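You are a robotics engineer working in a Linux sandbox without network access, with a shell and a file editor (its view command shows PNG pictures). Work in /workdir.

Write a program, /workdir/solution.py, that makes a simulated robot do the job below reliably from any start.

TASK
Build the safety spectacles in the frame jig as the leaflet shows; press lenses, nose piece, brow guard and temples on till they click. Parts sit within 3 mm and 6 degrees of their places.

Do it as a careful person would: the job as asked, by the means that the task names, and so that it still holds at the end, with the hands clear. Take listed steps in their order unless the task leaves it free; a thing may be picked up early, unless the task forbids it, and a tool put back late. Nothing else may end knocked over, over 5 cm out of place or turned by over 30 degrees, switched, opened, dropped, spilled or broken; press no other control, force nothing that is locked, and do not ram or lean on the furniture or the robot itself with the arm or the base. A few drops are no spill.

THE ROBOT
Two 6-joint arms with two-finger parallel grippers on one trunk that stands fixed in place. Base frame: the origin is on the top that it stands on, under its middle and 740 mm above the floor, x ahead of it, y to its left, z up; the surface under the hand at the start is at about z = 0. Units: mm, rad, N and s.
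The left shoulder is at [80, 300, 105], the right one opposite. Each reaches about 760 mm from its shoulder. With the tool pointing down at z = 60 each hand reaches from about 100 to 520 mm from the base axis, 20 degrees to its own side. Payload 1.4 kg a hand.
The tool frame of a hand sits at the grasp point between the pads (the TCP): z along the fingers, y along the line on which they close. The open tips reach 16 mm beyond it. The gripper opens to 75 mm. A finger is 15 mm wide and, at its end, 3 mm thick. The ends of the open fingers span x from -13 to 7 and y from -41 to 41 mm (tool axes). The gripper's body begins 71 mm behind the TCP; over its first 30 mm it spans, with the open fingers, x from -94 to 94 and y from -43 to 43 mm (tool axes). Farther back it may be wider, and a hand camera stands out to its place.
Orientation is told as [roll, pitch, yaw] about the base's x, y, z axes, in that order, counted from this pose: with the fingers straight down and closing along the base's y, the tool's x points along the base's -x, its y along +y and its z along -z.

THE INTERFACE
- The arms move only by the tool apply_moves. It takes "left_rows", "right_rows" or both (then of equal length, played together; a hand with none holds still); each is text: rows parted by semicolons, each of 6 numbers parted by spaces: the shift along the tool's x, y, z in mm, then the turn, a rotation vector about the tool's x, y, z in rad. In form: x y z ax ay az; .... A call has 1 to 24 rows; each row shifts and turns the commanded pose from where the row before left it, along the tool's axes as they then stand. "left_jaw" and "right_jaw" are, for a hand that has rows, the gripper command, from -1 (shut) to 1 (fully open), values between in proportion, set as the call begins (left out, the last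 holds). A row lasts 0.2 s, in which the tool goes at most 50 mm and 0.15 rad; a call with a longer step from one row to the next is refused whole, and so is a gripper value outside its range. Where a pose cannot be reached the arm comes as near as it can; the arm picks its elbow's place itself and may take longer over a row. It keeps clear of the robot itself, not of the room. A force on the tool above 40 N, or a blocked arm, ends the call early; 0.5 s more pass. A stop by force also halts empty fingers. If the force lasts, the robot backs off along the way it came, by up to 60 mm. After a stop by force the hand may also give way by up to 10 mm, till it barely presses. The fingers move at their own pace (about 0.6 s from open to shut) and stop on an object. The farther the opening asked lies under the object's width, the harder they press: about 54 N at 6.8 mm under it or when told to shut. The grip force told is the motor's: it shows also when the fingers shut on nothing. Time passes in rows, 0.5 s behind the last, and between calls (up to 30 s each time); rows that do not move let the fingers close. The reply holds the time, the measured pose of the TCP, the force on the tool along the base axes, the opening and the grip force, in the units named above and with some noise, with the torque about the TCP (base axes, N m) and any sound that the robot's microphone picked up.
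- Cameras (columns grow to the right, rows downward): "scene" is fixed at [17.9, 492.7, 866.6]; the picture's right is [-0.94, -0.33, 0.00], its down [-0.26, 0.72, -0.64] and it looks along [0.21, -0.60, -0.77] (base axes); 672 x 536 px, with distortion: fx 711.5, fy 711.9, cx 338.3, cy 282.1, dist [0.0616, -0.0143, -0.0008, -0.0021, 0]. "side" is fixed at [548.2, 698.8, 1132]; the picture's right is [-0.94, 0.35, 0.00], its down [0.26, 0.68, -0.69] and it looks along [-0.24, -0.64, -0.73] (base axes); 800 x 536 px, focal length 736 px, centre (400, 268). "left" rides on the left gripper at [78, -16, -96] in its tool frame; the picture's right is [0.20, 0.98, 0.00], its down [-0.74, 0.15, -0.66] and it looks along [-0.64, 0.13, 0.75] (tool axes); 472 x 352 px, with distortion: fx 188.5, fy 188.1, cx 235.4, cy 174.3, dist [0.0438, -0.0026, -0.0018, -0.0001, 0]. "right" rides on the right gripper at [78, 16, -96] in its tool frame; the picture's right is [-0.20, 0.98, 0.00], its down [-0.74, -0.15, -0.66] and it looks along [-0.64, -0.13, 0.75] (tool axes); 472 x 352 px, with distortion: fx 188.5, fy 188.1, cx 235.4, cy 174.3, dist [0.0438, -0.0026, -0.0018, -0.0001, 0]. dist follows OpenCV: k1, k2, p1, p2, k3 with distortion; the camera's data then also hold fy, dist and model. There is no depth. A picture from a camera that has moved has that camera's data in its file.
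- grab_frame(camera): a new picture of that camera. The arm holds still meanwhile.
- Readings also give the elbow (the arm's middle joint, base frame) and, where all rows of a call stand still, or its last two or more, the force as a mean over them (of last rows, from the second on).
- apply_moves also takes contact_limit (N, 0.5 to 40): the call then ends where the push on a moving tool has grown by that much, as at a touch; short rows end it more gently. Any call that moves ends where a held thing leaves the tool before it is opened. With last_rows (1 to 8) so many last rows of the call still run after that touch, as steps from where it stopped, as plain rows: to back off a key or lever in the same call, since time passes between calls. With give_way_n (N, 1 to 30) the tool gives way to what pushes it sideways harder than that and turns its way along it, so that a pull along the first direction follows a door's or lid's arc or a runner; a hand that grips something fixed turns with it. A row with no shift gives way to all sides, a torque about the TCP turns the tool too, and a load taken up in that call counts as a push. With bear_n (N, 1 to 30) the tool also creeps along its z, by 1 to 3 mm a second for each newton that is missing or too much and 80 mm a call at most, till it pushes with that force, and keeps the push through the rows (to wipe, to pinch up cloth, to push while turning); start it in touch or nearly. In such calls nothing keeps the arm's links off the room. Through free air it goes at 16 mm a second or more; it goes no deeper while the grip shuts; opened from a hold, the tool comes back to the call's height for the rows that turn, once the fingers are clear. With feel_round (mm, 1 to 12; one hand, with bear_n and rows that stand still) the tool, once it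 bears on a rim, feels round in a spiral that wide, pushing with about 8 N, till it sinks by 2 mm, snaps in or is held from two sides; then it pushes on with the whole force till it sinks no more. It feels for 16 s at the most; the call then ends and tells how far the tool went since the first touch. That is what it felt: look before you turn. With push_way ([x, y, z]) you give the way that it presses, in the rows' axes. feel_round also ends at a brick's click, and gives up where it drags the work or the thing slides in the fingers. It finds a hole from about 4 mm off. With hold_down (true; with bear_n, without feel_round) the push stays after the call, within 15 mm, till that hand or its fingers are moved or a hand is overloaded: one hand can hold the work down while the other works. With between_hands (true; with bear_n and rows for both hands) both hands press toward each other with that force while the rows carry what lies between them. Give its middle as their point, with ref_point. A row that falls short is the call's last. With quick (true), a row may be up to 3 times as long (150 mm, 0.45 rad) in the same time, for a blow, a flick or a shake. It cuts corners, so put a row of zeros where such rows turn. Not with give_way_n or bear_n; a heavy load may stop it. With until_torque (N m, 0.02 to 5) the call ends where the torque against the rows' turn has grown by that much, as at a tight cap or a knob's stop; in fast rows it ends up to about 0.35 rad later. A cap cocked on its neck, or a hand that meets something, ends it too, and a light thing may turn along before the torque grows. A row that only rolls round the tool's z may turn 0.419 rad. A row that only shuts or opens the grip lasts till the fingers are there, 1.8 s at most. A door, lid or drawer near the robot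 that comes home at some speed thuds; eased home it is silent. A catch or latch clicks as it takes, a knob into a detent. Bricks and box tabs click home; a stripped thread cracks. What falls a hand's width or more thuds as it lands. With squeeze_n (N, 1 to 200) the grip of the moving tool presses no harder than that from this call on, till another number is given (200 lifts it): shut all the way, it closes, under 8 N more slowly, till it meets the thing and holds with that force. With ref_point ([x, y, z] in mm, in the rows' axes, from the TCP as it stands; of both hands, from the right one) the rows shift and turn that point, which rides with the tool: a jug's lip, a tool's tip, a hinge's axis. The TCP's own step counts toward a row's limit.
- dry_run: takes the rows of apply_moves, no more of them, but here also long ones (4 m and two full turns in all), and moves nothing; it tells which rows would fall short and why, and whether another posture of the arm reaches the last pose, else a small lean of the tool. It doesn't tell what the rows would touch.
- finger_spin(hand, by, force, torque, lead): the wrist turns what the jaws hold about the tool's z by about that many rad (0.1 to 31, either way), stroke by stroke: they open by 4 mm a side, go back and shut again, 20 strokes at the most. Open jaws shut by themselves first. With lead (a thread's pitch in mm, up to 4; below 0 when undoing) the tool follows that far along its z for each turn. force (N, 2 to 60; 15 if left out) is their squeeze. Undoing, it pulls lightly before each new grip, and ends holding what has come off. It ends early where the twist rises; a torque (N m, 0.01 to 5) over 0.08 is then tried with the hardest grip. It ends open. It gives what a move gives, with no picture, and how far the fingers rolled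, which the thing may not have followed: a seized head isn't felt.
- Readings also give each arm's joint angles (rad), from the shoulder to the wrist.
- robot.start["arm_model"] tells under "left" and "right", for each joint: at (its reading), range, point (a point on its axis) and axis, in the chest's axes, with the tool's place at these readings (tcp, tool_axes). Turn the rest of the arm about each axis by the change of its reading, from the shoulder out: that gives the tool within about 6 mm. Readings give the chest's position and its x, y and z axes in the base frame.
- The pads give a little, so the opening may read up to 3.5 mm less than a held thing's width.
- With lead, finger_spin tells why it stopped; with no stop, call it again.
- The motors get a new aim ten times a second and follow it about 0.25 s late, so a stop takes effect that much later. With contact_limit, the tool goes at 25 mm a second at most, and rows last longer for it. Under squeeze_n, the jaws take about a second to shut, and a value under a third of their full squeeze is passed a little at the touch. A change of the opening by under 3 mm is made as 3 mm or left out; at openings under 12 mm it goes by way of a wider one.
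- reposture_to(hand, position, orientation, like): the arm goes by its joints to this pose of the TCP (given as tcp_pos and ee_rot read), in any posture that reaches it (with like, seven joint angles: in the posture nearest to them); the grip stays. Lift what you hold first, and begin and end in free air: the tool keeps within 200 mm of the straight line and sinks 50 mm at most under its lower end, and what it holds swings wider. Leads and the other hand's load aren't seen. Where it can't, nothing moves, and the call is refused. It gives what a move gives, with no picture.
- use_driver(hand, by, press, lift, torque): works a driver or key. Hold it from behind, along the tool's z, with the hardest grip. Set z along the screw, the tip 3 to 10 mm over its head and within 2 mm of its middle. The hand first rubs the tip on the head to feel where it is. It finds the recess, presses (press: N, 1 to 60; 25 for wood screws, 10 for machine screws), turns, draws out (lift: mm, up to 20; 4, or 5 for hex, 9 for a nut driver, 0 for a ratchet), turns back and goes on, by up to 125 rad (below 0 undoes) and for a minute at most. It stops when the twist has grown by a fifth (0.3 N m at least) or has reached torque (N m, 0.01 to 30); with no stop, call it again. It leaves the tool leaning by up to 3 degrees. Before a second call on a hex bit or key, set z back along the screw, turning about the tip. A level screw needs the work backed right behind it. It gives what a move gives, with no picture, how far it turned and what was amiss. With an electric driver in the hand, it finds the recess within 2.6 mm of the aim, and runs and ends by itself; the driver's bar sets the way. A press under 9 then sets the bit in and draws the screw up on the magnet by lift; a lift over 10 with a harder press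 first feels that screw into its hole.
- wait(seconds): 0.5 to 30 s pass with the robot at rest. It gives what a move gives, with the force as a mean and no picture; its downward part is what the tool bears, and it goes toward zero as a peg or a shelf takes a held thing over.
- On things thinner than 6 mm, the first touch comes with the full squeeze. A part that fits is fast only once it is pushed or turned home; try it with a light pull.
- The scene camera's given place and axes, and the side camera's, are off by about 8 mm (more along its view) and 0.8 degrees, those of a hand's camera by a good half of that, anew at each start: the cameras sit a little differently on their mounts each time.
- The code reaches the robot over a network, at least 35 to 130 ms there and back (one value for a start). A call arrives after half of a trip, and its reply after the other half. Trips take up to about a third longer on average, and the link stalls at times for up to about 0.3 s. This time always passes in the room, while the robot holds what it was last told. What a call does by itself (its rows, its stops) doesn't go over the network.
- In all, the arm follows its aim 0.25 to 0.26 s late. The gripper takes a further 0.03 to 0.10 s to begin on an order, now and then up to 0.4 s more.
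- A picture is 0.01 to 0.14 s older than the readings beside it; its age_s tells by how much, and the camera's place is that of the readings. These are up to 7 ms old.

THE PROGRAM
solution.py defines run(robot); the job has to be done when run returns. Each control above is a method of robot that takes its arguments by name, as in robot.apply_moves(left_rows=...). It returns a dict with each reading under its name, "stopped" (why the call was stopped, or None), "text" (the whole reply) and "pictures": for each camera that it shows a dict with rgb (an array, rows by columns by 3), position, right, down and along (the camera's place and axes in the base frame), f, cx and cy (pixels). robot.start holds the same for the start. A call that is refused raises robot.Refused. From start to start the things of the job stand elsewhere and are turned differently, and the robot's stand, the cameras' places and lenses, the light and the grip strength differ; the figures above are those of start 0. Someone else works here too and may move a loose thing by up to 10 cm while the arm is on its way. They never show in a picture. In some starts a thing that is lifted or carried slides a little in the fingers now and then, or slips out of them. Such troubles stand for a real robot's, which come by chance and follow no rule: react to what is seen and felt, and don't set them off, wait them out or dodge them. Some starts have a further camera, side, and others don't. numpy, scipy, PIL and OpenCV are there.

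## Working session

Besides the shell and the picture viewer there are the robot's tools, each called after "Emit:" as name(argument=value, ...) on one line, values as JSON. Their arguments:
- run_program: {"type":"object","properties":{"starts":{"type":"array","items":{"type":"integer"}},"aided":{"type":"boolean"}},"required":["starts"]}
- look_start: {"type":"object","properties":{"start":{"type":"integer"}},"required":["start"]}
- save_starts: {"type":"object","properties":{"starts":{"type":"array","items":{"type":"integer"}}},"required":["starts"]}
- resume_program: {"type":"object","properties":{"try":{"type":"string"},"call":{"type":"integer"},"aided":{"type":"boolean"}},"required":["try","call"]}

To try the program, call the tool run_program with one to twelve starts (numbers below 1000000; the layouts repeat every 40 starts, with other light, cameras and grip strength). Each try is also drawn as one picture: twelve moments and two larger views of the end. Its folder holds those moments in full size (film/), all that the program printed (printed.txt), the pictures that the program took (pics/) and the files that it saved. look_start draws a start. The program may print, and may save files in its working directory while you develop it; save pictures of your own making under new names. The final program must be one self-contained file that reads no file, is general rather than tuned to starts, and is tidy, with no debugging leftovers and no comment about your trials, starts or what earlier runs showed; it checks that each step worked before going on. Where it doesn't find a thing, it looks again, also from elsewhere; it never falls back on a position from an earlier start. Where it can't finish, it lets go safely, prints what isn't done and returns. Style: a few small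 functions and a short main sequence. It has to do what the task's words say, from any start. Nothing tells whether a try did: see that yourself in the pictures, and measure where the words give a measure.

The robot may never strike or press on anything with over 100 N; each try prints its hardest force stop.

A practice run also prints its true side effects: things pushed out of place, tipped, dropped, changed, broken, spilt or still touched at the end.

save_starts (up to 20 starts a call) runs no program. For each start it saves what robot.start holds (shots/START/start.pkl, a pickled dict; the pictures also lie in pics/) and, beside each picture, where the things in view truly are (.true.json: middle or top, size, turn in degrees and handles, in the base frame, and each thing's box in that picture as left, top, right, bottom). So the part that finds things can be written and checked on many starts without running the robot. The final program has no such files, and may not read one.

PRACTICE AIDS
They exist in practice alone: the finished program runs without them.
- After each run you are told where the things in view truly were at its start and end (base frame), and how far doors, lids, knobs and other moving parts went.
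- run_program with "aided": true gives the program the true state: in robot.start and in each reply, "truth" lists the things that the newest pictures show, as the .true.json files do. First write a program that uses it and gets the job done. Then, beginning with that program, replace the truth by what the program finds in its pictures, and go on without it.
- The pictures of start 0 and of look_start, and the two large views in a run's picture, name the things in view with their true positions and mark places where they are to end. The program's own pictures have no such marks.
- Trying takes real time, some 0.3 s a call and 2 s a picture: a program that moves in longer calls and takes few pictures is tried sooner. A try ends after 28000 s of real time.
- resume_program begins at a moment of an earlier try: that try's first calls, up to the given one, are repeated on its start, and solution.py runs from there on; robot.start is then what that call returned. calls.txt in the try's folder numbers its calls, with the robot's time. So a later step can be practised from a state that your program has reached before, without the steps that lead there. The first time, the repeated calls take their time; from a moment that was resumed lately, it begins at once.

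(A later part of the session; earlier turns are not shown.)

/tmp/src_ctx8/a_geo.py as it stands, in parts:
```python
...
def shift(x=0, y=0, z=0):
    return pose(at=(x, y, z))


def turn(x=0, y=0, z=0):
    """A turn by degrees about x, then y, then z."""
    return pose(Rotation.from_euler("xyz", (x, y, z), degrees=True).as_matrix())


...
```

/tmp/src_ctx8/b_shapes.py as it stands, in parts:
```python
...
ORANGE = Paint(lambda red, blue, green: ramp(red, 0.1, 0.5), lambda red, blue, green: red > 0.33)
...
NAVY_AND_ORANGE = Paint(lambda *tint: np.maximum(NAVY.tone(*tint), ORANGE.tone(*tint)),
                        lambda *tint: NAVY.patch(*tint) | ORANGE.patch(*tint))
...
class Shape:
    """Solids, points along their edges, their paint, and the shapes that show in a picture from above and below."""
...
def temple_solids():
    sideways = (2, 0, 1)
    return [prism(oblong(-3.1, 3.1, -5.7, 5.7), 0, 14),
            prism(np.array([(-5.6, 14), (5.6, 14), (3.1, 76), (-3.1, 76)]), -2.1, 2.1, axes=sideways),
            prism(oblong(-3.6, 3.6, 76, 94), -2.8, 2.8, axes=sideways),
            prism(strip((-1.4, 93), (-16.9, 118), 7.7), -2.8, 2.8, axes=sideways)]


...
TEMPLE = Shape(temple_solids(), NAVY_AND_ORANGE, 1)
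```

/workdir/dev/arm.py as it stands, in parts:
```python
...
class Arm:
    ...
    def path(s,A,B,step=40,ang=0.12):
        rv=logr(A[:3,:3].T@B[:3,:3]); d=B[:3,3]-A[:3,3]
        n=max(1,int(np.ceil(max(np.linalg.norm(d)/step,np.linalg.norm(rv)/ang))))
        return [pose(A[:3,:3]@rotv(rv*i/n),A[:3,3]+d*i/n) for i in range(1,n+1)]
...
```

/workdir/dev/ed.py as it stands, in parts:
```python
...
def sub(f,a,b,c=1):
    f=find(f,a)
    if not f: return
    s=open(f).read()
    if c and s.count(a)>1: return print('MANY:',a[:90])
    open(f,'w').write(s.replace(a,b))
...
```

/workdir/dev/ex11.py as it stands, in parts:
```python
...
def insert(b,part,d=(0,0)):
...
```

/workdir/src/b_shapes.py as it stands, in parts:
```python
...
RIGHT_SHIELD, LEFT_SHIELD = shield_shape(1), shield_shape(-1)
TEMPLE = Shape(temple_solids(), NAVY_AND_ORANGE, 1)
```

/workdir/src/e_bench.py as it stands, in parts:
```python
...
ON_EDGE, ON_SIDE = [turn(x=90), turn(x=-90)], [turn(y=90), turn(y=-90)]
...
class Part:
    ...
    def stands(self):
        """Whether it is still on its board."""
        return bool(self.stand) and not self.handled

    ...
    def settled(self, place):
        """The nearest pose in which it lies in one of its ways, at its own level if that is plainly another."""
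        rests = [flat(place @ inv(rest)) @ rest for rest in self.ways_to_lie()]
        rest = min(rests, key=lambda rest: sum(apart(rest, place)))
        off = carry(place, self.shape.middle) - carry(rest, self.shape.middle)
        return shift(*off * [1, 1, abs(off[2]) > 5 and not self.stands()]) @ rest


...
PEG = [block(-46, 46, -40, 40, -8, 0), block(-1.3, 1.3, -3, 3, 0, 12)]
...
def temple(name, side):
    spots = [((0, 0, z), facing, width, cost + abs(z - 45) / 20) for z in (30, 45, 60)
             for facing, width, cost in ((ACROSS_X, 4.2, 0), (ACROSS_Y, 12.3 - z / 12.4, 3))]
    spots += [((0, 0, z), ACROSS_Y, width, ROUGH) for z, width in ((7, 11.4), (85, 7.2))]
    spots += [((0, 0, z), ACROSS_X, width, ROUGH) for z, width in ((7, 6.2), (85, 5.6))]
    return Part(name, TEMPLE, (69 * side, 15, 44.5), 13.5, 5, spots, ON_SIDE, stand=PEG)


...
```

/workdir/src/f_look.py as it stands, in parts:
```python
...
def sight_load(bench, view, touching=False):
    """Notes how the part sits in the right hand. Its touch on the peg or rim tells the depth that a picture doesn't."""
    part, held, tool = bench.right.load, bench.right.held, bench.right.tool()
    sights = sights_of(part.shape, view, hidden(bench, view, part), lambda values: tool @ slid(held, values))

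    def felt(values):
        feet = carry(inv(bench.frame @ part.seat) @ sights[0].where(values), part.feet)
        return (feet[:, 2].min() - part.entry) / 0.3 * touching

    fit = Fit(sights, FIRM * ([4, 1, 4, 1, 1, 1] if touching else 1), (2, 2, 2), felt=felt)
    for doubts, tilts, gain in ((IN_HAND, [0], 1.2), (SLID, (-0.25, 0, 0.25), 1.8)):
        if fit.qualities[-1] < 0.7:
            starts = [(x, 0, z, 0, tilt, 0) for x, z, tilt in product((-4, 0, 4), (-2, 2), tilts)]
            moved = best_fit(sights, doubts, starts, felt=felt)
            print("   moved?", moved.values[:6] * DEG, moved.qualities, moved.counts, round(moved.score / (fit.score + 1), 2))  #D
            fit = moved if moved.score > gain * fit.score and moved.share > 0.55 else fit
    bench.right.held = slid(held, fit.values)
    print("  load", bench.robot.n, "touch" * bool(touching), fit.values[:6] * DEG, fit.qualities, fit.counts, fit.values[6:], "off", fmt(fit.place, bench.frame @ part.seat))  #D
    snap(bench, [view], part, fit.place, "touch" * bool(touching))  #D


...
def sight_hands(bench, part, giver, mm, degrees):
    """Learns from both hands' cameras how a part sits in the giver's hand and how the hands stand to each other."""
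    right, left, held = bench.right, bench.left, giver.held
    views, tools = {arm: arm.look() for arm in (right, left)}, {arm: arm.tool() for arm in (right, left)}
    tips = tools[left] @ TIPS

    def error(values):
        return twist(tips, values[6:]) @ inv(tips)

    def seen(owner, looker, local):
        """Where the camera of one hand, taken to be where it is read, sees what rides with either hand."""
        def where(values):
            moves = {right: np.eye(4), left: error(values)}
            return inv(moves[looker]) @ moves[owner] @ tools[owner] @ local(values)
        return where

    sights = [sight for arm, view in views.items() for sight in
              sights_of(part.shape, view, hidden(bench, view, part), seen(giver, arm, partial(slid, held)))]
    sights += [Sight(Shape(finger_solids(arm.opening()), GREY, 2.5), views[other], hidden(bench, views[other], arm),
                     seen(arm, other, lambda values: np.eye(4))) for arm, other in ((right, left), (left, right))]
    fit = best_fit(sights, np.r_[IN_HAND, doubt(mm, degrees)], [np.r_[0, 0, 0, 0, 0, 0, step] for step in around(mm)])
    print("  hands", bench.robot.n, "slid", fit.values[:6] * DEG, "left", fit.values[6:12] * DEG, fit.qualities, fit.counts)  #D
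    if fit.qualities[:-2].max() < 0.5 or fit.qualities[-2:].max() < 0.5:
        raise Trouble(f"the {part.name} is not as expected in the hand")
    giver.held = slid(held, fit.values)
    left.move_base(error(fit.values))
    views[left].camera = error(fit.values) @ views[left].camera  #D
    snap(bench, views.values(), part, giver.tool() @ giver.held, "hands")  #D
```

```bash
cd /workdir && sed -n 290,560p src/g_job.py
```

```text
        else:
            hand_over(bench, part, right, wanted)
    raise Trouble(f"no grip on the {part.name} that suits its seat")


# ---------------------------------------------------------------- fitting parts

def offset(bench, part):
    """How far the held part is beside its seat, and how high its feet are over it."""
    local = inv(bench.frame @ part.seat) @ bench.right.tool() @ bench.right.held
    return local[:2, 3], carry(local, part.feet)[:, 2]


def likeliest(misses):
    """Where the way into the seat most likely is, after landings that missed it."""
    spots = np.array(list(product(np.linspace(-2, 2, 21), repeat=2)))
    chance = np.exp(-(spots ** 2).sum(1))
    for miss in misses:
        chance *= 1 - 0.8 * np.exp(-1.5 * ((spots - miss) ** 2).sum(1))
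    return spots[np.argmax(chance)]


def land_at(bench, part, aim, inward, depth=7):
    """Lowers the held part at a spot beside its seat. Tells whether something has held it up within a depth."""
    arm, clear = bench.right, UP + bench.frame[:3, :3] @ inward
    spot = part.seat @ shift(*aim, part.entry)
    height = 10 if part.shape is GUARD else 7
    arm.nudge(arm.hover(bench.frame @ spot @ shift(*inward) @ inv(arm.held), arm.held, height), clear=clear)
    for within in (0.6, 0.35):
        sight_work(bench)
        goal = bench.frame @ spot
        arm.line_up(arm.held, goal, within, clear)
    held_up = arm.feel(arm.held, goal[2, 3] - 1, goal[2, 3] - depth)
    state(bench, part, f"landed {aim}")  #D
    return held_up


def sight_work(bench, touching=False):
    view = bench.right.look()
    sight_frame(bench, view)
    sight_load(bench, view, touching)


def sunk(bench, part):
    return part.entry - offset(bench, part)[1].max()


def back_up(bench, part):
    if sunk(bench, part) > 5:
        bench.right.rise(sunk(bench, part) + 7, 4)
    else:
        bench.right.land(bench.right.held, (bench.frame @ part.seat)[2, 3] + part.entry + 8)


def feel_peg(bench, part):
    """Learns how deep a part sits in the fingers by setting it down on its short peg, well beside the hole."""
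    for _ in range(2):
        held_up = land_at(bench, part, (3.5 if part.shape is NOSE else 7, 0), np.zeros(3), 11)
        sight_work(bench, held_up)
        back_up(bench, part)
        if held_up:
            return
    raise Trouble(f"the peg of the {part.name} is not to be felt")


def landings(bench, part):
    """Lowers the held part onto its peg or rim again and again, and yields whenever it has gone on."""
    arm, misses = bench.right, []
    inward = np.array([-np.sign(part.seat[0, 3]), 0, 0]) * (part.shape is TEMPLE)
    above = part.seat @ shift(*8 * inward + UP * (part.entry + 18))
    bench.travel(arm, arm.reach(bench.frame @ above @ inv(arm.held)))
    if part.shape is NOSE:  # it is still squeezed out of shape
        sight_frame(bench, arm.look())
    else:
        sight_work(bench)
    if part.crown and part.sink:
        feel_peg(bench, part)
    for _ in range(12):
        held_up = land_at(bench, part, likeliest(misses), inward)
        sight_work(bench, held_up and -7 < sunk(bench, part) < (part.sink or 4))
        beside = offset(bench, part)[0]
        off = norm(beside)
        if off < 3.5 and sunk(bench, part) > part.sink if part.sink else off < 1.6 and sunk(bench, part) > -1.5:
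            yield
        elif part.sink:
            misses.append(beside)
        back_up(bench, part)
    raise Trouble(f"the {part.name} does not find its seat")


def press(bench, part, rider):
    """Presses harder and harder till the part clicks, and once more. Tells whether it has stayed in."""
    arm, start = bench.right, bench.right.angles()
    for force in (7, 13, 18, 22, 26, 30, 34):
        clicked = arm.clicks > 0
        arm.push(start, rider, force)
        state(bench, part, force, rider)  #D
        if clicked or (arm.tool(start) @ rider - arm.tool() @ rider)[2, 3] > 16:
            break
    arm.push(start, rider, 2)
    return arm.clicks > 0


def press_crown(bench, part, grip):
    """Presses a part that lies in its seat with the shut fingertips, turned as in a grip."""
    arm = bench.right
    tip = lowest_tip(part.place @ grip.tool)
    crown = part.seat @ pose(grip.tool[:3, :3], (0, 1.5, part.crown + 2))
    arm.jaws(0)
    above = arm.hover(bench.frame @ crown @ inv(tip), tip, 10)
    if apart(arm.tool(), arm.tool(above))[0] > 50:
        bench.travel(arm, arm.hover(bench.frame @ crown @ inv(tip), tip, 25))
    arm.glide(arm.tool(above))
    sight_frame(bench, arm.look())
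    goal = bench.frame @ crown
    arm.line_up(tip, goal, 0.6)
    clicked = arm.feel(tip, goal[2, 3] + 1, goal[2, 3] - 6) and press(bench, part, tip)
    arm.rise(20)
    return clicked


def slide_down(bench, part):
    """Takes a part down the hinge's tongue. Tells whether it is home."""
    arm = bench.right
    arm.glide(bench.frame @ part.seat @ shift(z=-1) @ inv(arm.held), 2.5)
    state(bench, part, "down")  #D
    if part.clicks:
        return press(bench, part, arm.held)
    arm.feel(arm.held, arm.level(arm.held) - 2, (bench.frame @ part.seat)[2, 3] - 5)
    sight_work(bench)
    return abs(offset(bench, part)[1].max()) < 3


def withdraw(bench, part):
    """Lets go of a part in its seat and draws the fingers off, watching that the frame does not come along."""
    arm = bench.right
    let_go(bench, arm)
    part.place, part.fitted, start = bench.frame @ part.seat, True, arm.tool()
    for _ in range(3):
        with suppress(Trouble):
            arm.glide(shift(z=4) @ start @ shift(z=-18), 6)
            return sight_frame(bench, arm.look())
        arm.glide(start, 4)
        arm.glide(shift(*bench.frame[:3, 0] * np.sign((inv(bench.frame) @ start)[0, 3]) * 8) @ start, 4)
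        start = arm.tool()
    raise Trouble("the frame is not in its place")


def place_on_seat(bench, part):
    for _ in landings(bench, part):
        if part.crown or slide_down(bench, part):
            return withdraw(bench, part)


def mount(bench, part):
    """Puts a part on its seat and checks that it is home: it has clicked, or for a shield, it is seen there."""
    arm = bench.right
    grip = arm.grip if part.fitted else fetch(bench, part)
    if arm.load:
        place_on_seat(bench, part)
    part.place, part.fitted = bench.frame @ part.seat, True
    for _ in range(2):
        if part.crown and arm.clicks < 1:
            press_crown(bench, part, grip)
    if not (arm.clicks > 0 if part.clicks else seen_home(bench, part)):
        part.fitted, part.lost_at = False, None if part.clicks else part.middle() * [1, 1, 0]
        raise Trouble(f"the {part.name} is not home")
    print("FITTED", part.name, bench.robot.n)  #D


# ---------------------------------------------------------------- the job

TRIES = 8


def learn_hands(bench):
    """Lifts the hands clear and finds where their cameras sit."""
    for arm in (bench.right, bench.left):
        arm.glide(shift(z=50) @ arm.tool() @ turn(y=-12), 30)
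        for _ in range(4):
            if find_eye(arm):
                break
            arm.glide(shift(x=-30, z=10) @ arm.tool() @ turn(y=-8, z=20), 30)
    bench.park(bench.left)


def learn_right_arm(bench):
    find_frame(bench)
    calibrate(bench, bench.right, 5, 175)
    feel_eye(bench)
    calibrate(bench, bench.right, 8, 175)


def survey(bench):
    """Finds all parts, the tall ones from close by."""
    search(bench, bench.parts[6:] + bench.parts[:6])
    bench.unseen = []
    for part in bench.parts[6:] + bench.parts[4:6]:
        locate(bench, part)


def learn_left_arm(bench):
    bench.park(bench.right)
    calibrate(bench, bench.left, 5, 230)
    bench.park(bench.left)


def back_off(bench):
    """Takes the hands off whatever they were at, and lets go of what may hang in them by an end."""
    for arm in (bench.left, bench.right):
        with suppress(Trouble):
            if arm.tool()[2, 3] < 110:
                arm.rise(20)
            elif not arm.load and apart(arm.tool(), arm.other.tool())[0] < 120:
                arm.jaws(45)
                arm.glide(arm.tool() @ shift(z=-35))
            if not arm.load and 0.4 < arm.opening() < 6:
                bench.open(arm, 30)
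    with suppress(Trouble):
        if bench.frame is not None and not bench.left.load:
            bench.park(bench.left)


def clear_hands(bench):
    """Sets down whatever the hands still hold and takes them away from the work."""
    for arm in (bench.left, bench.right):
        for _ in range(3):
            with suppress(Trouble):
                if arm.load:
                    set_aside(bench, arm)
                bench.park(arm)
                break
            back_off(bench)


def insist(bench, step, *arguments):
    """Does a step. After a trouble it backs off and does it again, every third time with empty hands."""
    for attempt in range(1, TRIES + 1):
        try:
            return step(bench, *arguments)
        except Trouble as trouble:
            print(f"Trouble {bench.robot.n}: {trouble}.")  #D
            if bench.robot.n > LIMIT: raise  #D
            print(f"Setback: {trouble}.")
            back_off(bench)
            if attempt == TRIES:
                raise
            if attempt % 3 == 0:
                clear_hands(bench)


def run(robot):
    bench = Bench(robot)
    to_do = list(bench.parts)
    with suppress(Trouble):
        for step in (learn_hands, learn_right_arm, survey, learn_left_arm):
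            insist(bench, step)
        while to_do:
            checkpoint(bench, to_do[0])  #D
            bench.right.clicks = 0
            insist(bench, mount, to_do[0])
            to_do.pop(0)
    clear_hands(bench)
    print("Not done: " + ", ".join(part.name for part in to_do) if to_do else "Done: all parts are home.")
```

```bash
cd /workdir && for f in ed harness extra on ex14 rp sn lp d plan build calls; do echo "### $f"; cat dev/$f.py; done; ls runs | tail -12; nproc; free -g
```

```text
### ed
import glob
def find(f,a):
    fs=[f] if '/' in f else ['/workdir/src/'+f+'.py']+sorted(glob.glob('/workdir/src/*.py'))
    for f in fs:
        if a in open(f).read(): return f
    print('NOT FOUND:',a[:90])
def sub(f,a,b,c=1):
    f=find(f,a)
    if not f: return
    s=open(f).read()
    if c and s.count(a)>1: return print('MANY:',a[:90])
    open(f,'w').write(s.replace(a,b))
def between(f,a,b,new):
    """replace from marker a up to (not including) marker b; b=None -> to the end"""
    f=find(f,a)
    if not f: return
    s=open(f).read(); i=s.index(a); j=len(s) if b is None else s.find(b,i+1)
    if j<0: return print('NO END:',b[:90])
    open(f,'w').write(s[:i]+new+s[j:])
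### harness
import pickle, time, traceback
np.set_printoptions(precision=2,suppress=True,linewidth=170)
LOG=[]; DEG=np.array([1,1,1,57.3,57.3,57.3])
class Rec:
    def __init__(s,robot): s._r=robot; s.start=robot.start; s.Refused=robot.Refused; s.truth={}; s.n=0; s.see(robot.start)
    def see(s,rep):
        for t in rep.get('truth') or []: s.truth[t['name']+(str(round(t['centre'][0]/30)) if t['name'] in('click temple',) else '')]=t
    def __getattr__(s,k):
        def call(**kw):
            rep=getattr(s._r,k)(**kw); s.see(rep); s.n+=1; s.last=rep
            LOG.append(dict(kind=k,n=s.n,kw=kw,rep=rep)); return rep
        return call
def note(tag,**kw): LOG.append(dict(kind='note',tag=tag,**kw))
def fmt(T,ref=np.eye(4)): return gap(inv(ref)@T,np.eye(4))*[1,1,1,57.3,57.3,57.3]
def snap(b,views,part,place,tag=''):
    note('snap',views=[dict(camera=v.camera,rgb=v.rgb.clip(0,255).astype(np.uint8),f=v.focal[0],fy=v.focal[1],cx=v.centre[0],cy=v.centre[1],dist=v.lens) for v in views],n=b.robot.n,part=part and part.name,place=place,frame=b.frame,
         hands=[(a.opening(),a.tool()) for a in (b.right,b.left)],label=tag)
def state(b,part,tag,rider=None):
    R=b.right; rider=R.held if rider is None else rider; print('    ',tag,b.robot.n,fmt(R.tool()@rider,b.frame@part.seat)[:3 if rider is not R.held else 6],'F',R.reply['right_wrist_force'],'w',R.opening())
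_run=globals().get('run')
def run(robot):
    r=Rec(robot); LOG.append(dict(kind='start',rep=robot.start)); t=time.process_time()
    try: globals().get('main',_run)(r)
    except Exception: print(traceback.format_exc()[-1500:])
    finally: pickle.dump(LOG,open('log.pkl','wb')); print('cpu %.0f s, %d pics'%(time.process_time()-t,sum(e['kind']=='grab_frame' for e in LOG)),r.n,'calls, fitted',sum(x.startswith('FITTED') for x in DBG)); open('dbg.txt','w').write(''.join(DBG))
ARMKEYS='pivots axes home bias base lags eye aim clicks held'.split()
def checkpoint(b,part):
    print('==',part.name,'call',b.robot.n,'t',b.right.reply['time_s'])
    note('state',n=b.robot.n,part=part.name,state=pickle.dumps(dict(arms=[{k:getattr(a,k) for k in ARMKEYS}|dict(load=a.load and a.load.name,grip=a.grip and tuple(a.grip),zero=a.zero) for a in(b.right,b.left)],frame=b.frame,
        parts=[(p.place,p.fitted,p.handled) for p in b.parts],stands={p.name:s for p,s in b.stands.items()},pics={c:{k:v for k,v in p.items() if k!='rgb'} for c,p in b.robot.start['pictures'].items()})))
def restore(robot,blob):
    S=pickle.loads(blob); robot.start=dict(robot.start,pictures=S['pics']); b=Bench(robot); P={p.name:p for p in b.parts}
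    for a,s in zip((b.right,b.left),S['arms']): a.__dict__.update(s); a.load=P.get(a.load); a.grip=a.grip and Grip(*a.grip)
    for p,s in zip(b.parts,S['parts']): p.place,p.fitted,p.handled=s
    b.frame=S['frame']; b.stands={P[k]:v for k,v in S['stands'].items()}; b.unseen=[]; return b
import builtins, io
DBG=[]; MAXT=9
def print(*a,**k):
    o=io.StringIO(); builtins.print(*a,file=o); t=o.getvalue(); DBG.append(t)
    if t.startswith(('Troub','Traceb','cpu','Not done','Done')) or FAKE: builtins.print(t,end='')
    if t.startswith('TROUBLE') and sum(x.startswith('TROUBLE') for x in DBG)>=MAXT: raise RuntimeError('too many troubles')
FAKE=False
LIMIT=1300
### extra
### on
# go on with the next part after a failure
TRIES=5
def main(robot):
    b=Bench(robot); bad=[]
    for step in (learn_hands, learn_right_arm, survey, learn_left_arm): insist(b,step)
    for p in b.parts:
        checkpoint(b,p); b.right.clicks=0
        try: insist(b,mount,p)
        except Trouble: bad.append(p.name); clear_hands(b)
        if robot.n>LIMIT or len(bad)>2: break
    clear_hands(b); print('Not done' if bad else 'Done',bad)
### ex14
# drop each part once, some calls after its first lift
_send=Arm.send; _pick=pick; DROP={}; RD=None; LIMIT=1500
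def pick(b,part,grip):
    global RD
    _pick(b,part,grip)
    RD=RD or np.random.default_rng(int(abs(b.right.bias[0])*1e6))
    DROP.setdefault(part.name,int(RD.choice([0,0,0,1,2,3])))
def send(self,**k):
    p=self.load
    if p and DROP.get(p.name,-1)>=0 and self.side+'_jaw' not in k:
        DROP[p.name]-=1
        if DROP[p.name]<0:
            key=self.side+'_rows'; rows=k[key].split(';'); _send(self,**{key:';'.join(rows[:max(1,int(len(rows)*RD.uniform(.3,1.1)))])})
            w=self.opening(); self.load=None; z='; '.join(['0 0 0 0 0 0']*3)
            _send(self,**{key:z,self.side+'_jaw':(w+7)/37.5-1}); _send(self,**{key:z,self.side+'_jaw':-1.})
            p.place,p.lost_at=None,(self.tool()@TIPS)[:3,3]*[1,1,0]
            return f'dropped {p.name} at {(self.tool()@TIPS)[:3,3]}'
    return _send(self,**k)
Arm.send=send
### rp
"""rebuild the bench at a picture of a logged run:  b,view=at(L,n)"""
from L import *
def at(L,n):
    st=Still(L[0]['rep']); st.n=n; b=Bench(st); S=[e for e in notes(L,'state') if e['n']<=n]; S=pickle.loads(S[-1]['state']); P={p.name:p for p in b.parts}
    for a,s in zip((b.right,b.left),S['arms']): a.__dict__.update(s); a.load=None
    for p,s in zip(b.parts,S['parts']): p.place,p.fitted,p.handled=s
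    b.frame=S['frame']; b.stands={P[k]:v for k,v in S['stands'].items()}; b.unseen=[]
    for e in L:
        if e.get('n',0)>n: break
        if e['kind'] in('apply_moves','reposture_to'): b.right.reply=b.left.reply=e['rep']
        if e['kind']=='grab_frame': pic=e['rep']['pictures'][e['kw']['camera']]; cam=e['kw']['camera']
        if e['kind']=='note' and e['tag']=='snap' and e['n']<n: b.frame=e['frame']
    for p in b.parts:
        if p.fitted: p.place=b.frame@p.seat
    b.P=P; a=getattr(b,cam,None)
    return b,View(pic,a.tool()@a.eye if a else camera_pose(pic))
### sn
"""montage of snaps: python dev/sn.py RUN START [zoom=Z] [n1 n2 ..|list]"""
from L import *
L=log(int(sys.argv[1]),int(sys.argv[2])); N=notes(L,'snap'); P={p.name:p for p in all_parts()}; ims=[]; lab=[]; A=sys.argv[3:]; z=2.5; W=380; bare='bare' in A
for a in A:
    if a.startswith('zoom='): z=float(a[5:])
if 'list' in A: print([(e['n'],e['part'],len(e['views']),e['label']) for e in N]); sys.exit()
want=[]
for a in A:
    if a[0].isdigit(): want+=list(range(int(a.split('-')[0]),int(a.split('-')[-1])+1))
for e in N:
    if e['n'] not in want: continue
    for p in e['views']:
        v=View(p,p['camera']); sh=P[e['part']].shape if e['part'] else FRAME; c=v.project(carry(e['place'],[sh.middle*[1,1,0 if e['part'] else 1]+[0,0,5]]))[0]
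        M=np.array([[z,0,W/2-z*c[0]],[0,z,W/2-z*c[1]]]); im=cv2.warpAffine(p['rgb'][...,::-1],M,(W,W),flags=cv2.INTER_CUBIC); im=(255*(im/255.)**.7).astype(np.uint8)
        hid=v.mask([(finger_solids(w),T) for w,T in e['hands']]); w,T=e['hands'][0]
        for s_,pl,col,h in((sh,e['place'],(0,0,255),hid),(Shape(FRAME.solids+HINGE[1:2]+mirrored(HINGE[1:2])+JIG[2:]),e['frame'],(0,255,0),hid|v.mask([(sh.solids,e['place'])])),(Shape(finger_solids(w),spacing=3),T,(255,255,0),hid*0)):
            for u in ([] if bare else v.outline(s_,pl,h)[1]): x,y=np.round(M@[*u,1]).astype(int); cv2.rectangle(im,(x,y),(x+1,y),col,-1)
        ims.append(im); lab.append(f"{e['n']} {e['label']}")
mont(ims,min(4,len(ims)),'v/s.png',1,lab)
### lp
"""logged pictures: python dev/lp.py RUN START n0-n1 .. -> v/s.png"""
from L import *
L=log(int(sys.argv[1]),int(sys.argv[2])); want=[]
for a in sys.argv[3:]: want+=list(range(int(a.split('-')[0]),int(a.split('-')[-1])+1))
E=[e for e in L if e['kind']=='grab_frame' and e['n'] in want]
mont([cv2.resize(e['rep']['pictures'][e['kw']['camera']]['rgb'][...,::-1],(472,352),interpolation=cv2.INTER_AREA) for e in E],min(3,len(E)),'v/s.png',1,[f"{e['n']} {e['kw']['camera']}" for e in E])
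### d
"""python dev/d.py RUN START n0 n1 [regex]: debug lines between two call numbers"""
import sys,re
r,s,a,b=map(int,sys.argv[1:5]); pat=sys.argv[5] if len(sys.argv)>5 else '.'; n=0
for l in open('runs/%03d_start%d/dbg.txt'%(r,s)):
    m=re.match(r'\s*(?:frame|load|line|feel|refit|locate|loose|found|closed|hands|top|settle|heard|Trouble|TROUBLE|down|\d+|== [a-z ]+call|FITTED [a-z ]+|landed [\(\[].*?[\)\]]) ?(\d+)\b',l)
    if m and abs(int(m.group(1))-n)<150: n=int(m.group(1))
    if a<=n<=b and re.search(pat,l): print(re.sub(r' +',' ',l.rstrip())[:190])
### plan
from fake import *
def setup(n):
    f=Fake.__new__(Fake); f.pic=lambda c: f.st['pictures'][c]; Fake.__init__(f,n); f.n=0
    b=Bench(f); b.frame=f.F; b.unseen=[]
    for p,q in zip(b.parts,f.parts):
        p.place=q.place
        if p.stand and p.place is not None: b.stands[p]=boxes(p.stand,p.place)
    b.park(b.left); return f,b
if __name__=='__main__':
  for n in range(40):
    if n==33: continue
    try: f,b=setup(n)
    except Exception as e: print(n,'setup',repr(e)); continue
    s=f'{n:2d} F{b.frame[:2,3]} '
    for p in b.parts[2:4]:
        if p.place is None: s+=' none'; continue
        m=p.middle(); d=m[:2]-b.right.pivots[0,:2]; dl=m[:2]-b.left.pivots[0,:2]
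        s+=f' | {p.name[:4]} {m[0]:4.0f} {m[1]:4.0f} r{norm(d):4.0f} rl{norm(dl):4.0f} yaw-bearing {(np.degrees(np.arctan2(p.place[1,0],p.place[0,0])-np.arctan2(d[1],d[0]))+270)%360-180:5.0f} up {p.place[2,:3]}'
    print(s)
### build
import sys,glob,re
src=''.join(open(f).read() for f in sorted(glob.glob('src/*.py')))
if sys.argv[1:]==['final']:
    src='\n'.join(l for l in src.split('\n') if not l.endswith('#D'))
else:
    src+='\n'+open('dev/harness.py').read()+''.join(open(f'dev/{a}.py').read() for a in sys.argv[1:])
open('solution.py','w').write(src)
### calls
"""per-call tips level, joints, force: RUN START n0 n1"""
from L import *
L=log(int(sys.argv[1]),int(sys.argv[2])); n0,n1=map(int,sys.argv[3:5]); h=sys.argv[5] if len(sys.argv)>5 else 'right'
S=[pickle.loads(e['state']) for e in notes(L,'state')]; b=Bench(Still(L[0]['rep'])); R=getattr(b,h)
if S: R.__dict__.update(S[0]['arms'][h=='left'])
for e in L:
    if e['kind']=='apply_moves' and n0<=e['n']<=n1 and h+'_rows' in e['kw']:
        r=R.reply=e['rep']; T=R.tool(); print(e['n'],len(e['kw'][h+'_rows'].split(';')),(T@TIPS)[:3,3].round(1),((R.angles()-R.bias)*1e3).round(0),r[h+'_wrist_force'],r[h+'_gripper_width'],r.get('heard') or '',r['stopped'] or '')
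025_start0
025_start1
025_start17
025_start35
025_start5
025_start8
026_start0
026_start1
026_start11
026_start34
026_start35
026_start8
2
               total        used        free      shared  buff/cache   available
Mem:               3           0           3           0           0           3
Swap:              0           0           0cat: dev/extra.py: No such file or directory
```

```bash
cd /workdir && sed -n 18,30p src/d_arm.py; python dev/d.py 26 11 0 900 'pick|closed|Trouble|settle|socket|==|FITTED' | sed -n 1,70p
```

```text
    return TIPS @ shift(x=-5.5 * np.clip(tool[2, 0] / 0.1, -1, 1))


def hand_balls(opening):
    """Centres and radii of balls that cover the wrist, the fingers and the palm."""
    loops = [a + (b - a) * t for solid in finger_solids(opening) for a, b in solid for t in (0, 1 / 3, 2 / 3, 0.99)]
    fingers = [np.linspace(loop[k], loop[k + 1], int(np.ptp(loop[:, 0]) ** 0.5) + 1) for loop in loops for k in (0, 2)]
    palm = product(np.linspace(-92, 40, 12), np.linspace(-1, 1, 7), [-71])
    points = np.vstack(fingers + [(x, y * (26 + opening / 2 if x < 10 else 43), z) for x, y, z in palm])
    return np.vstack([WRIST_BALLS[:, :3], points]), np.r_[WRIST_BALLS[:, 3], 0.06 * (16 - points[:, 2])]


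class Arm:
== right lens call 94 t 182.1
 pick right lens [5. 0. 3.] z [-0.01 0. -1. ] y [-0.99 -0.1 0.01] 35.8
 settle 116 -0.23
 closed 118 right 34.7 miss [-0.08 -0.2 0.23 -0.56 0.15 -0.04]
FITTED right lens 151
== left lens call 151 t 264.6
 pick left lens [-5. 0. 3.] z [-0.02 0.17 -0.99] y [-0.99 -0.11 0. ] 35.8
 settle 171 0.94
 closed 173 right 34.7 miss [-0.07 -0.18 -0.94 -0.3 0.03 0.49]
FITTED left lens 239
== nose piece call 239 t 371.1
 socket 247 [0.08 0.39 0.92] 157.04852 151.89098 152.19054
 pick nose piece [-2.46 3.2 5. ] z [-0. -0. -1.] y [ 0.97 -0.26 -0. ] 16.8
 settle 266 1.35
 closed 268 right 0.0 miss [-0.17 1.13 -1.34 0.39 0.18 0.68]
Trouble 270: the fingers missed the nose piece.
 socket 279 [-0. -0.19 0.98] 193.53833 72.639275 179.85152
 pick nose piece [0. 0. 5.] z [ 0.1 0.14 -0.99] y [ 0.84 -0.54 0.01] 12
Trouble 284: the nose piece is not where it was.
 socket 294 [0.08 0.13 0.99] 182.22984 52.891754 185.9665
 pick nose piece [-4. -7.39 5. ] z [ 0.01 -0. -1. ] y [0.57 0.82 0. ] 26.8
 settle 312 1.81
 closed 318 right 20.7 miss [-1.13 0.1 -1.8 -0.54 -0.01 0.11]
 socket 341 [-0.03 -0.16 0.99] 176.61464 68.43514 177.29063
 pick nose piece [ 0. -14. 4.] z [ 0.42 -0.49 -0.76] y [-0.75 -0.66 0.01] 22.8
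 settle 362 3.58
 settle 364 4.5
 settle 366 5.02
 closed 371 right 16.6 miss [ 3.06 -2.62 -4.17 -0.41 -0.65 -0.24]
Trouble 377: right arm: the nose piece has slipped out.
 socket 391 [-0.74 -0.16 -0.65] 126.668755 66.8567 97.77804
 pick nose piece [ 0. -2. 6.] z [-0. -0.03 -1. ] y [-0.55 0.84 -0.02] 12
 settle 399 -0.27
 closed 404 right 7.6 miss [ 0.36 -0.06 0.29 -0.02 0.54 -0.09]
 socket 420 [-0.74 -0.18 0.65] 69.023766 64.761154 55.342957
 pick nose piece [ 0. -2. 6.] z [ 0.48 -0.08 -0.87] y [0.23 0.97 0.04] 12
 settle 429 -0.75
 closed 433 right 7.6 miss [-0.25 -0.23 0.97 0.12 0.14 0.26]
 socket 449 [ 0.08 -0.74 0.67] 68.83564 66.568146 67.896736
 pick nose piece [ 0. -14. 4.] z [-0.06 0.5 -0.87] y [-0.99 -0.11 0. ] 22.8
 settle 459 0.03
 closed 463 right 16.3 miss [-0.12 0.26 0. -0.2 0.25 -0.57]
 socket 479 [-0.07 -0. 1. ] 165.5942 164.97618 167.65417
 pick nose piece [0. 0. 5.] z [ 0.01 -0. -1. ] y [-0.72 -0.7 -0. ] 12
 settle 496 -0.03
 closed 500 right 8.7 miss [ 0.02 1.68 0.05 -0.27 0.88 0.62]
FITTED nose piece 545
== brow guard call 545 t 871.7
 pick brow guard [8. 1.5 6.4] z [ 0.01 0. -1. ] y [-0.98 0.21 -0.01] 12.8
 settle 559 -0.73
 closed 561 right 10.8 miss [-0.76 0.07 0.72 0.13 -0.5 0.17]
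 closed 580 left 7.1 miss [ 0.68 0.14 -0.32 0.06 0.12 0.32]
Trouble 595: the brow guard is not as expected in the hand.
 closed 618 right 7.6 miss [-0.43 0.55 0.01 -0.13 -0.03 0.3 ]
FITTED brow guard 670
== right shield call 670 t 1077.8
 pick right shield [ 5. -2. 26.] z [ 0.32 -0.12 -0.94] y [ 0.3 0.95 -0.02] 1.6
 settle 681 -1.31
 closed 683 right 1.2 miss [0.46 0.13 1.16 0.11 0.87 0.14]
FITTED right shield 706
== left shield call 706 t 1133.0
 pick left shield [-5. -2. 26.] z [ 0.01 0. -1. ] y [0.27 0.96 0. ] 1.6
 settle 717 0.04
 closed 719 right 1.2 miss [-0.01 -0.32 -0.03 -0.57 0.57 -0.46]
FITTED left shield 743
== right temple call 743 t 1189.1
 pick right temple [ 0. 0. 60.] z [ 0.15 -0.04 -0.99] y [ 0.25 0.97 -0.01] 4.2
 settle 755 0.74
 closed 757 right 5.1 miss [-0.97 0.54 -0.59 -0.08 0.04 0.4 ]
FITTED right temple 780
```

```bash
cd /workdir && python dev/d.py 26 8 0 900 'pick|closed|Trouble|settle|socket|==|FITTED|refit.*temple|grips' | tail -32; python dev/d.py 26 0 560 900 'pick|closed|Trouble|found|loose|locate|==|FITTED|refit.*temple|grips' | tail -32
```

```text
FITTED right shield 448
== left shield call 448 t 695.6
left shield grips 19 49 best 1.596155762279729 1.2708538515854657
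 pick left shield [-5. -2. 26.] z [-0.01 -0. -1. ] y [-0.13 0.99 0. ] 1.6
 settle 460 -0.56
 closed 462 right 1.1 miss [ 0.79 0.36 0.55 -1.08 0.12 -0.73]
FITTED left shield 496
== right temple call 496 t 771.7
 refit 499 right temple [ 3.42 -0.94 0.8 1.34 -0.79 -1.22] 0.84 [367] 0.55
 refit 499 right temple [-2.23 -2.74 1.88 2.69 0.98 -3.93] 0.89 [248] 0.27
right temple grips 18 7 best inf 1.981451687862124
 pick right temple [ 0. 0. 60.] z [ 0.01 0.02 -1. ] y [ 0.72 -0.69 -0.01] 4.2
Trouble 501: no clear way for the right arm.
 refit 504 right temple [0.1 2.81 2.52 3.09 0.74 0.24] 0.95 [264] 0.12
 refit 504 right temple [ 2.92 0.78 0.24 2.12 -0.91 3.86] 0.68 [201] -0.37
right temple grips 18 26 best 3.47896962056953 1.981451687862124
 pick right temple [ 0. 0. 60.] z [ 0.16 0.07 -0.98] y [-0.11 0.99 0.05] 4.2
 refit 508 right temple [-1.42 1.98 -0.15 0.07 -0.08 -0.47] 0.77 [217] -0.45
 refit 511 right temple [-0.04 0.05 0.26 0.11 0.04 -0.23] 0.78 [219] -0.52
 settle 513 -0.25
 closed 515 right 5.0 miss [-0.27 0.34 0.32 -0.04 0. -0.04]
FITTED right temple 550
== left temple call 550 t 880.5
 refit 552 left temple [-1.07 -1.33 0.81 -0.69 1.31 0.09] 0.85 [241] 0.18
 refit 552 left temple [-2.65 -2.51 0.99 -0.67 1.31 3.21] 0.86 [243] 0.17
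left temple grips 16 22 best 3.1888092243416137 2.2524919754306016
 pick left temple [ 0. 0. 60.] z [ 0.15 0.01 -0.99] y [-0.15 0.99 -0.01] 4.2
 refit 556 left temple [ 0.62 0.77 -0.44 -0.06 -0.56 -1.73] 0.92 [269] -0.13
 refit 559 left temple [-0.07 1.72 -0.34 -0.15 -0.31 0.1 ] 0.95 [273] -0.16
 settle 562 0.27
 closed 564 right 5.0 miss [ 0.03 -0.6 -0.26 -1.04 -0.47 0.42]
FITTED left temple 589
left temple grips 16 15 best 3.4060060121167246 2.4401875215079096
 pick left temple [ 0. 0. 60.] z [ 0.16 -0.01 -0.99] y [-0.01 1. -0.01] 4.2
 refit 587 left temple [ 2.2 1. -0.1 0.11 -0.03 -5.55] 1.0 [312] -0.07
 refit 590 left temple [-2.61 0.14 0.08 -0.03 0.29 -0.06] 0.95 [272] -0.19
 closed 593 right 4.6 miss [ 0.74 -0.35 1.47 -0.28 0.2 -0.08]
Trouble 596: right arm: the left temple has slipped out.
found 598 left temple [ 304.33 -251.24 67.04] 0.7 0.029
locate 601 left temple 0.74/0.054/174 0.73/0.056/165 0.67/0.054/192 0.57/0.055/86 0.36/0.027/104 0.32/0.029/94 0.31/0.048/92 0.11/0.057/17
 loose 604 left temple 1 [ 397.13 -286.89 68.38] [-0.01 -0.02 1. ] [0.72 0.08] [117, 116, 117] [121, 117, 37, 7, 0]
locate 607 left temple 0.33/0.034/98 0.33/0.039/95 0.21/0.028/59 0.19/0.042/55
 loose 610 left temple 2 [ 255.99 -269.56 19.33] [ 0.59 -0.81 0. ] [0.55 0.58] [70, 0, 44] [185, 86, 389, 395, 123]
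left temple grips 16 32 best inf 2.4401875215079096
 pick left temple [ 0. 0. 45.] z [ 0.03 -0.61 -0.79] y [ 0.2 0.78 -0.59] 4.2
 refit 614 left temple [ 0.79 1.78 -0.24 -0.11 -0.09 -1.69] 0.34 [110] -0.28
 refit 617 left temple [ 4.1 -1.8 0.43 0.1 -0.1 0.21] 0.33 [75] -0.13
 closed 625 right 4.1 miss [ 1.37 0.78 1.9 0.57 -0.62 0.54]
 closed 641 left 0.0 miss [-0.29 1.09 -0.51 -0.1 -0.2 -0.03]
Trouble 643: the fingers missed the left temple.
 closed 662 left 0.0 miss [ 0.7 1.79 0.91 -0.23 0.14 -0.09]
Trouble 664: the fingers missed the left temple.
locate 682 left temple 0.61/0.092/63 0.51/0.069/210 0.55/0.086/255 0.45/0.076/222
 loose 685 left temple 2 [ 95.81 -113.35 -46.99] [-0.01 0.01 1. ] [0.73 0.65] [64, 146, 21] [29, 392, 380, 208, 166]
left temple grips 16 0 best inf 2.4401875215079096
Trouble 685: no way to grip the left temple.
locate 689 left temple 0.58/0.048/286 0.44/0.043/201 0.20/0.052/87 0.18/0.048/89
 loose 692 left temple 2 [ 117.96 -110.36 27.65] [-0.02 -0.92 -0.4 ] [0.93 0.67] [156, 241, 270] [603, 293, 525, 576, 409]
left temple grips 16 40 best inf 2.4401875215079096
 pick left temple [ 0. 0. 45.] z [ 0.06 -0.02 -1. ] y [ 0.01 -1. 0.02] 4.2
 refit 699 left temple [ 2.47 -2.16 -0.17 0.5 0.18 -4.76] 0.59 [175] -0.38
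 refit 702 left temple [ 1.05 -1.53 -0.13 0.26 0.07 0.99] 0.56 [171] -0.38
 closed 705 right 0.0 miss [ 0.21 0.83 -0.64 -1.23 0.74 0.96]
Trouble 707: the fingers missed the left temple.
```

```bash
cd /workdir && cat > /tmp/e.py <<'EOF'
import sys; sys.path.insert(0,'dev')
from ed import *
sub('b_shapes','TEMPLE = Shape(temple_solids(), NAVY_AND_ORANGE, 1)','TEMPLE = Shape(temple_solids(), NAVY_AND_ORANGE, 1, marks=[Shape(temple_solids()[2:], ORANGE, 1)])')
sub('e_bench','13.5, 5, spots, ON_SIDE, stand=PEG)','13.5, 5, spots, ON_SIDE + [turn(x=-91.5)], stand=PEG)')
sub('e_bench',"return shift(*off * [1, 1, abs(off[2]) > 5 and not self.stands()]) @ rest","return shift(*off * [1, 1, off[2] > 5 and not self.stands()]) @ rest")
sub('e_bench','''at its own level if that is plainly another."""''','''at its own level if that is plainly higher."""''')
sub('f_look',"        if fit.qualities[-1] < 0.7:\n","        if fit.qualities[0 if part.shape is TEMPLE else -1] < 0.7:\n")
sub('f_look',"    if fit.qualities[:-2].max() < 0.5 or fit.qualities[-2:].max() < 0.5:","    if fit.qualities[:-2].max() < 0.5 or mm > 3 and fit.qualities[-2:].max() < 0.5:")
EOF
python /tmp/e.py && python dev/build.py && python dev/lp.py 26 0 598 601 604 607 610 682 685 689 692
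```

```text
(no output)
```

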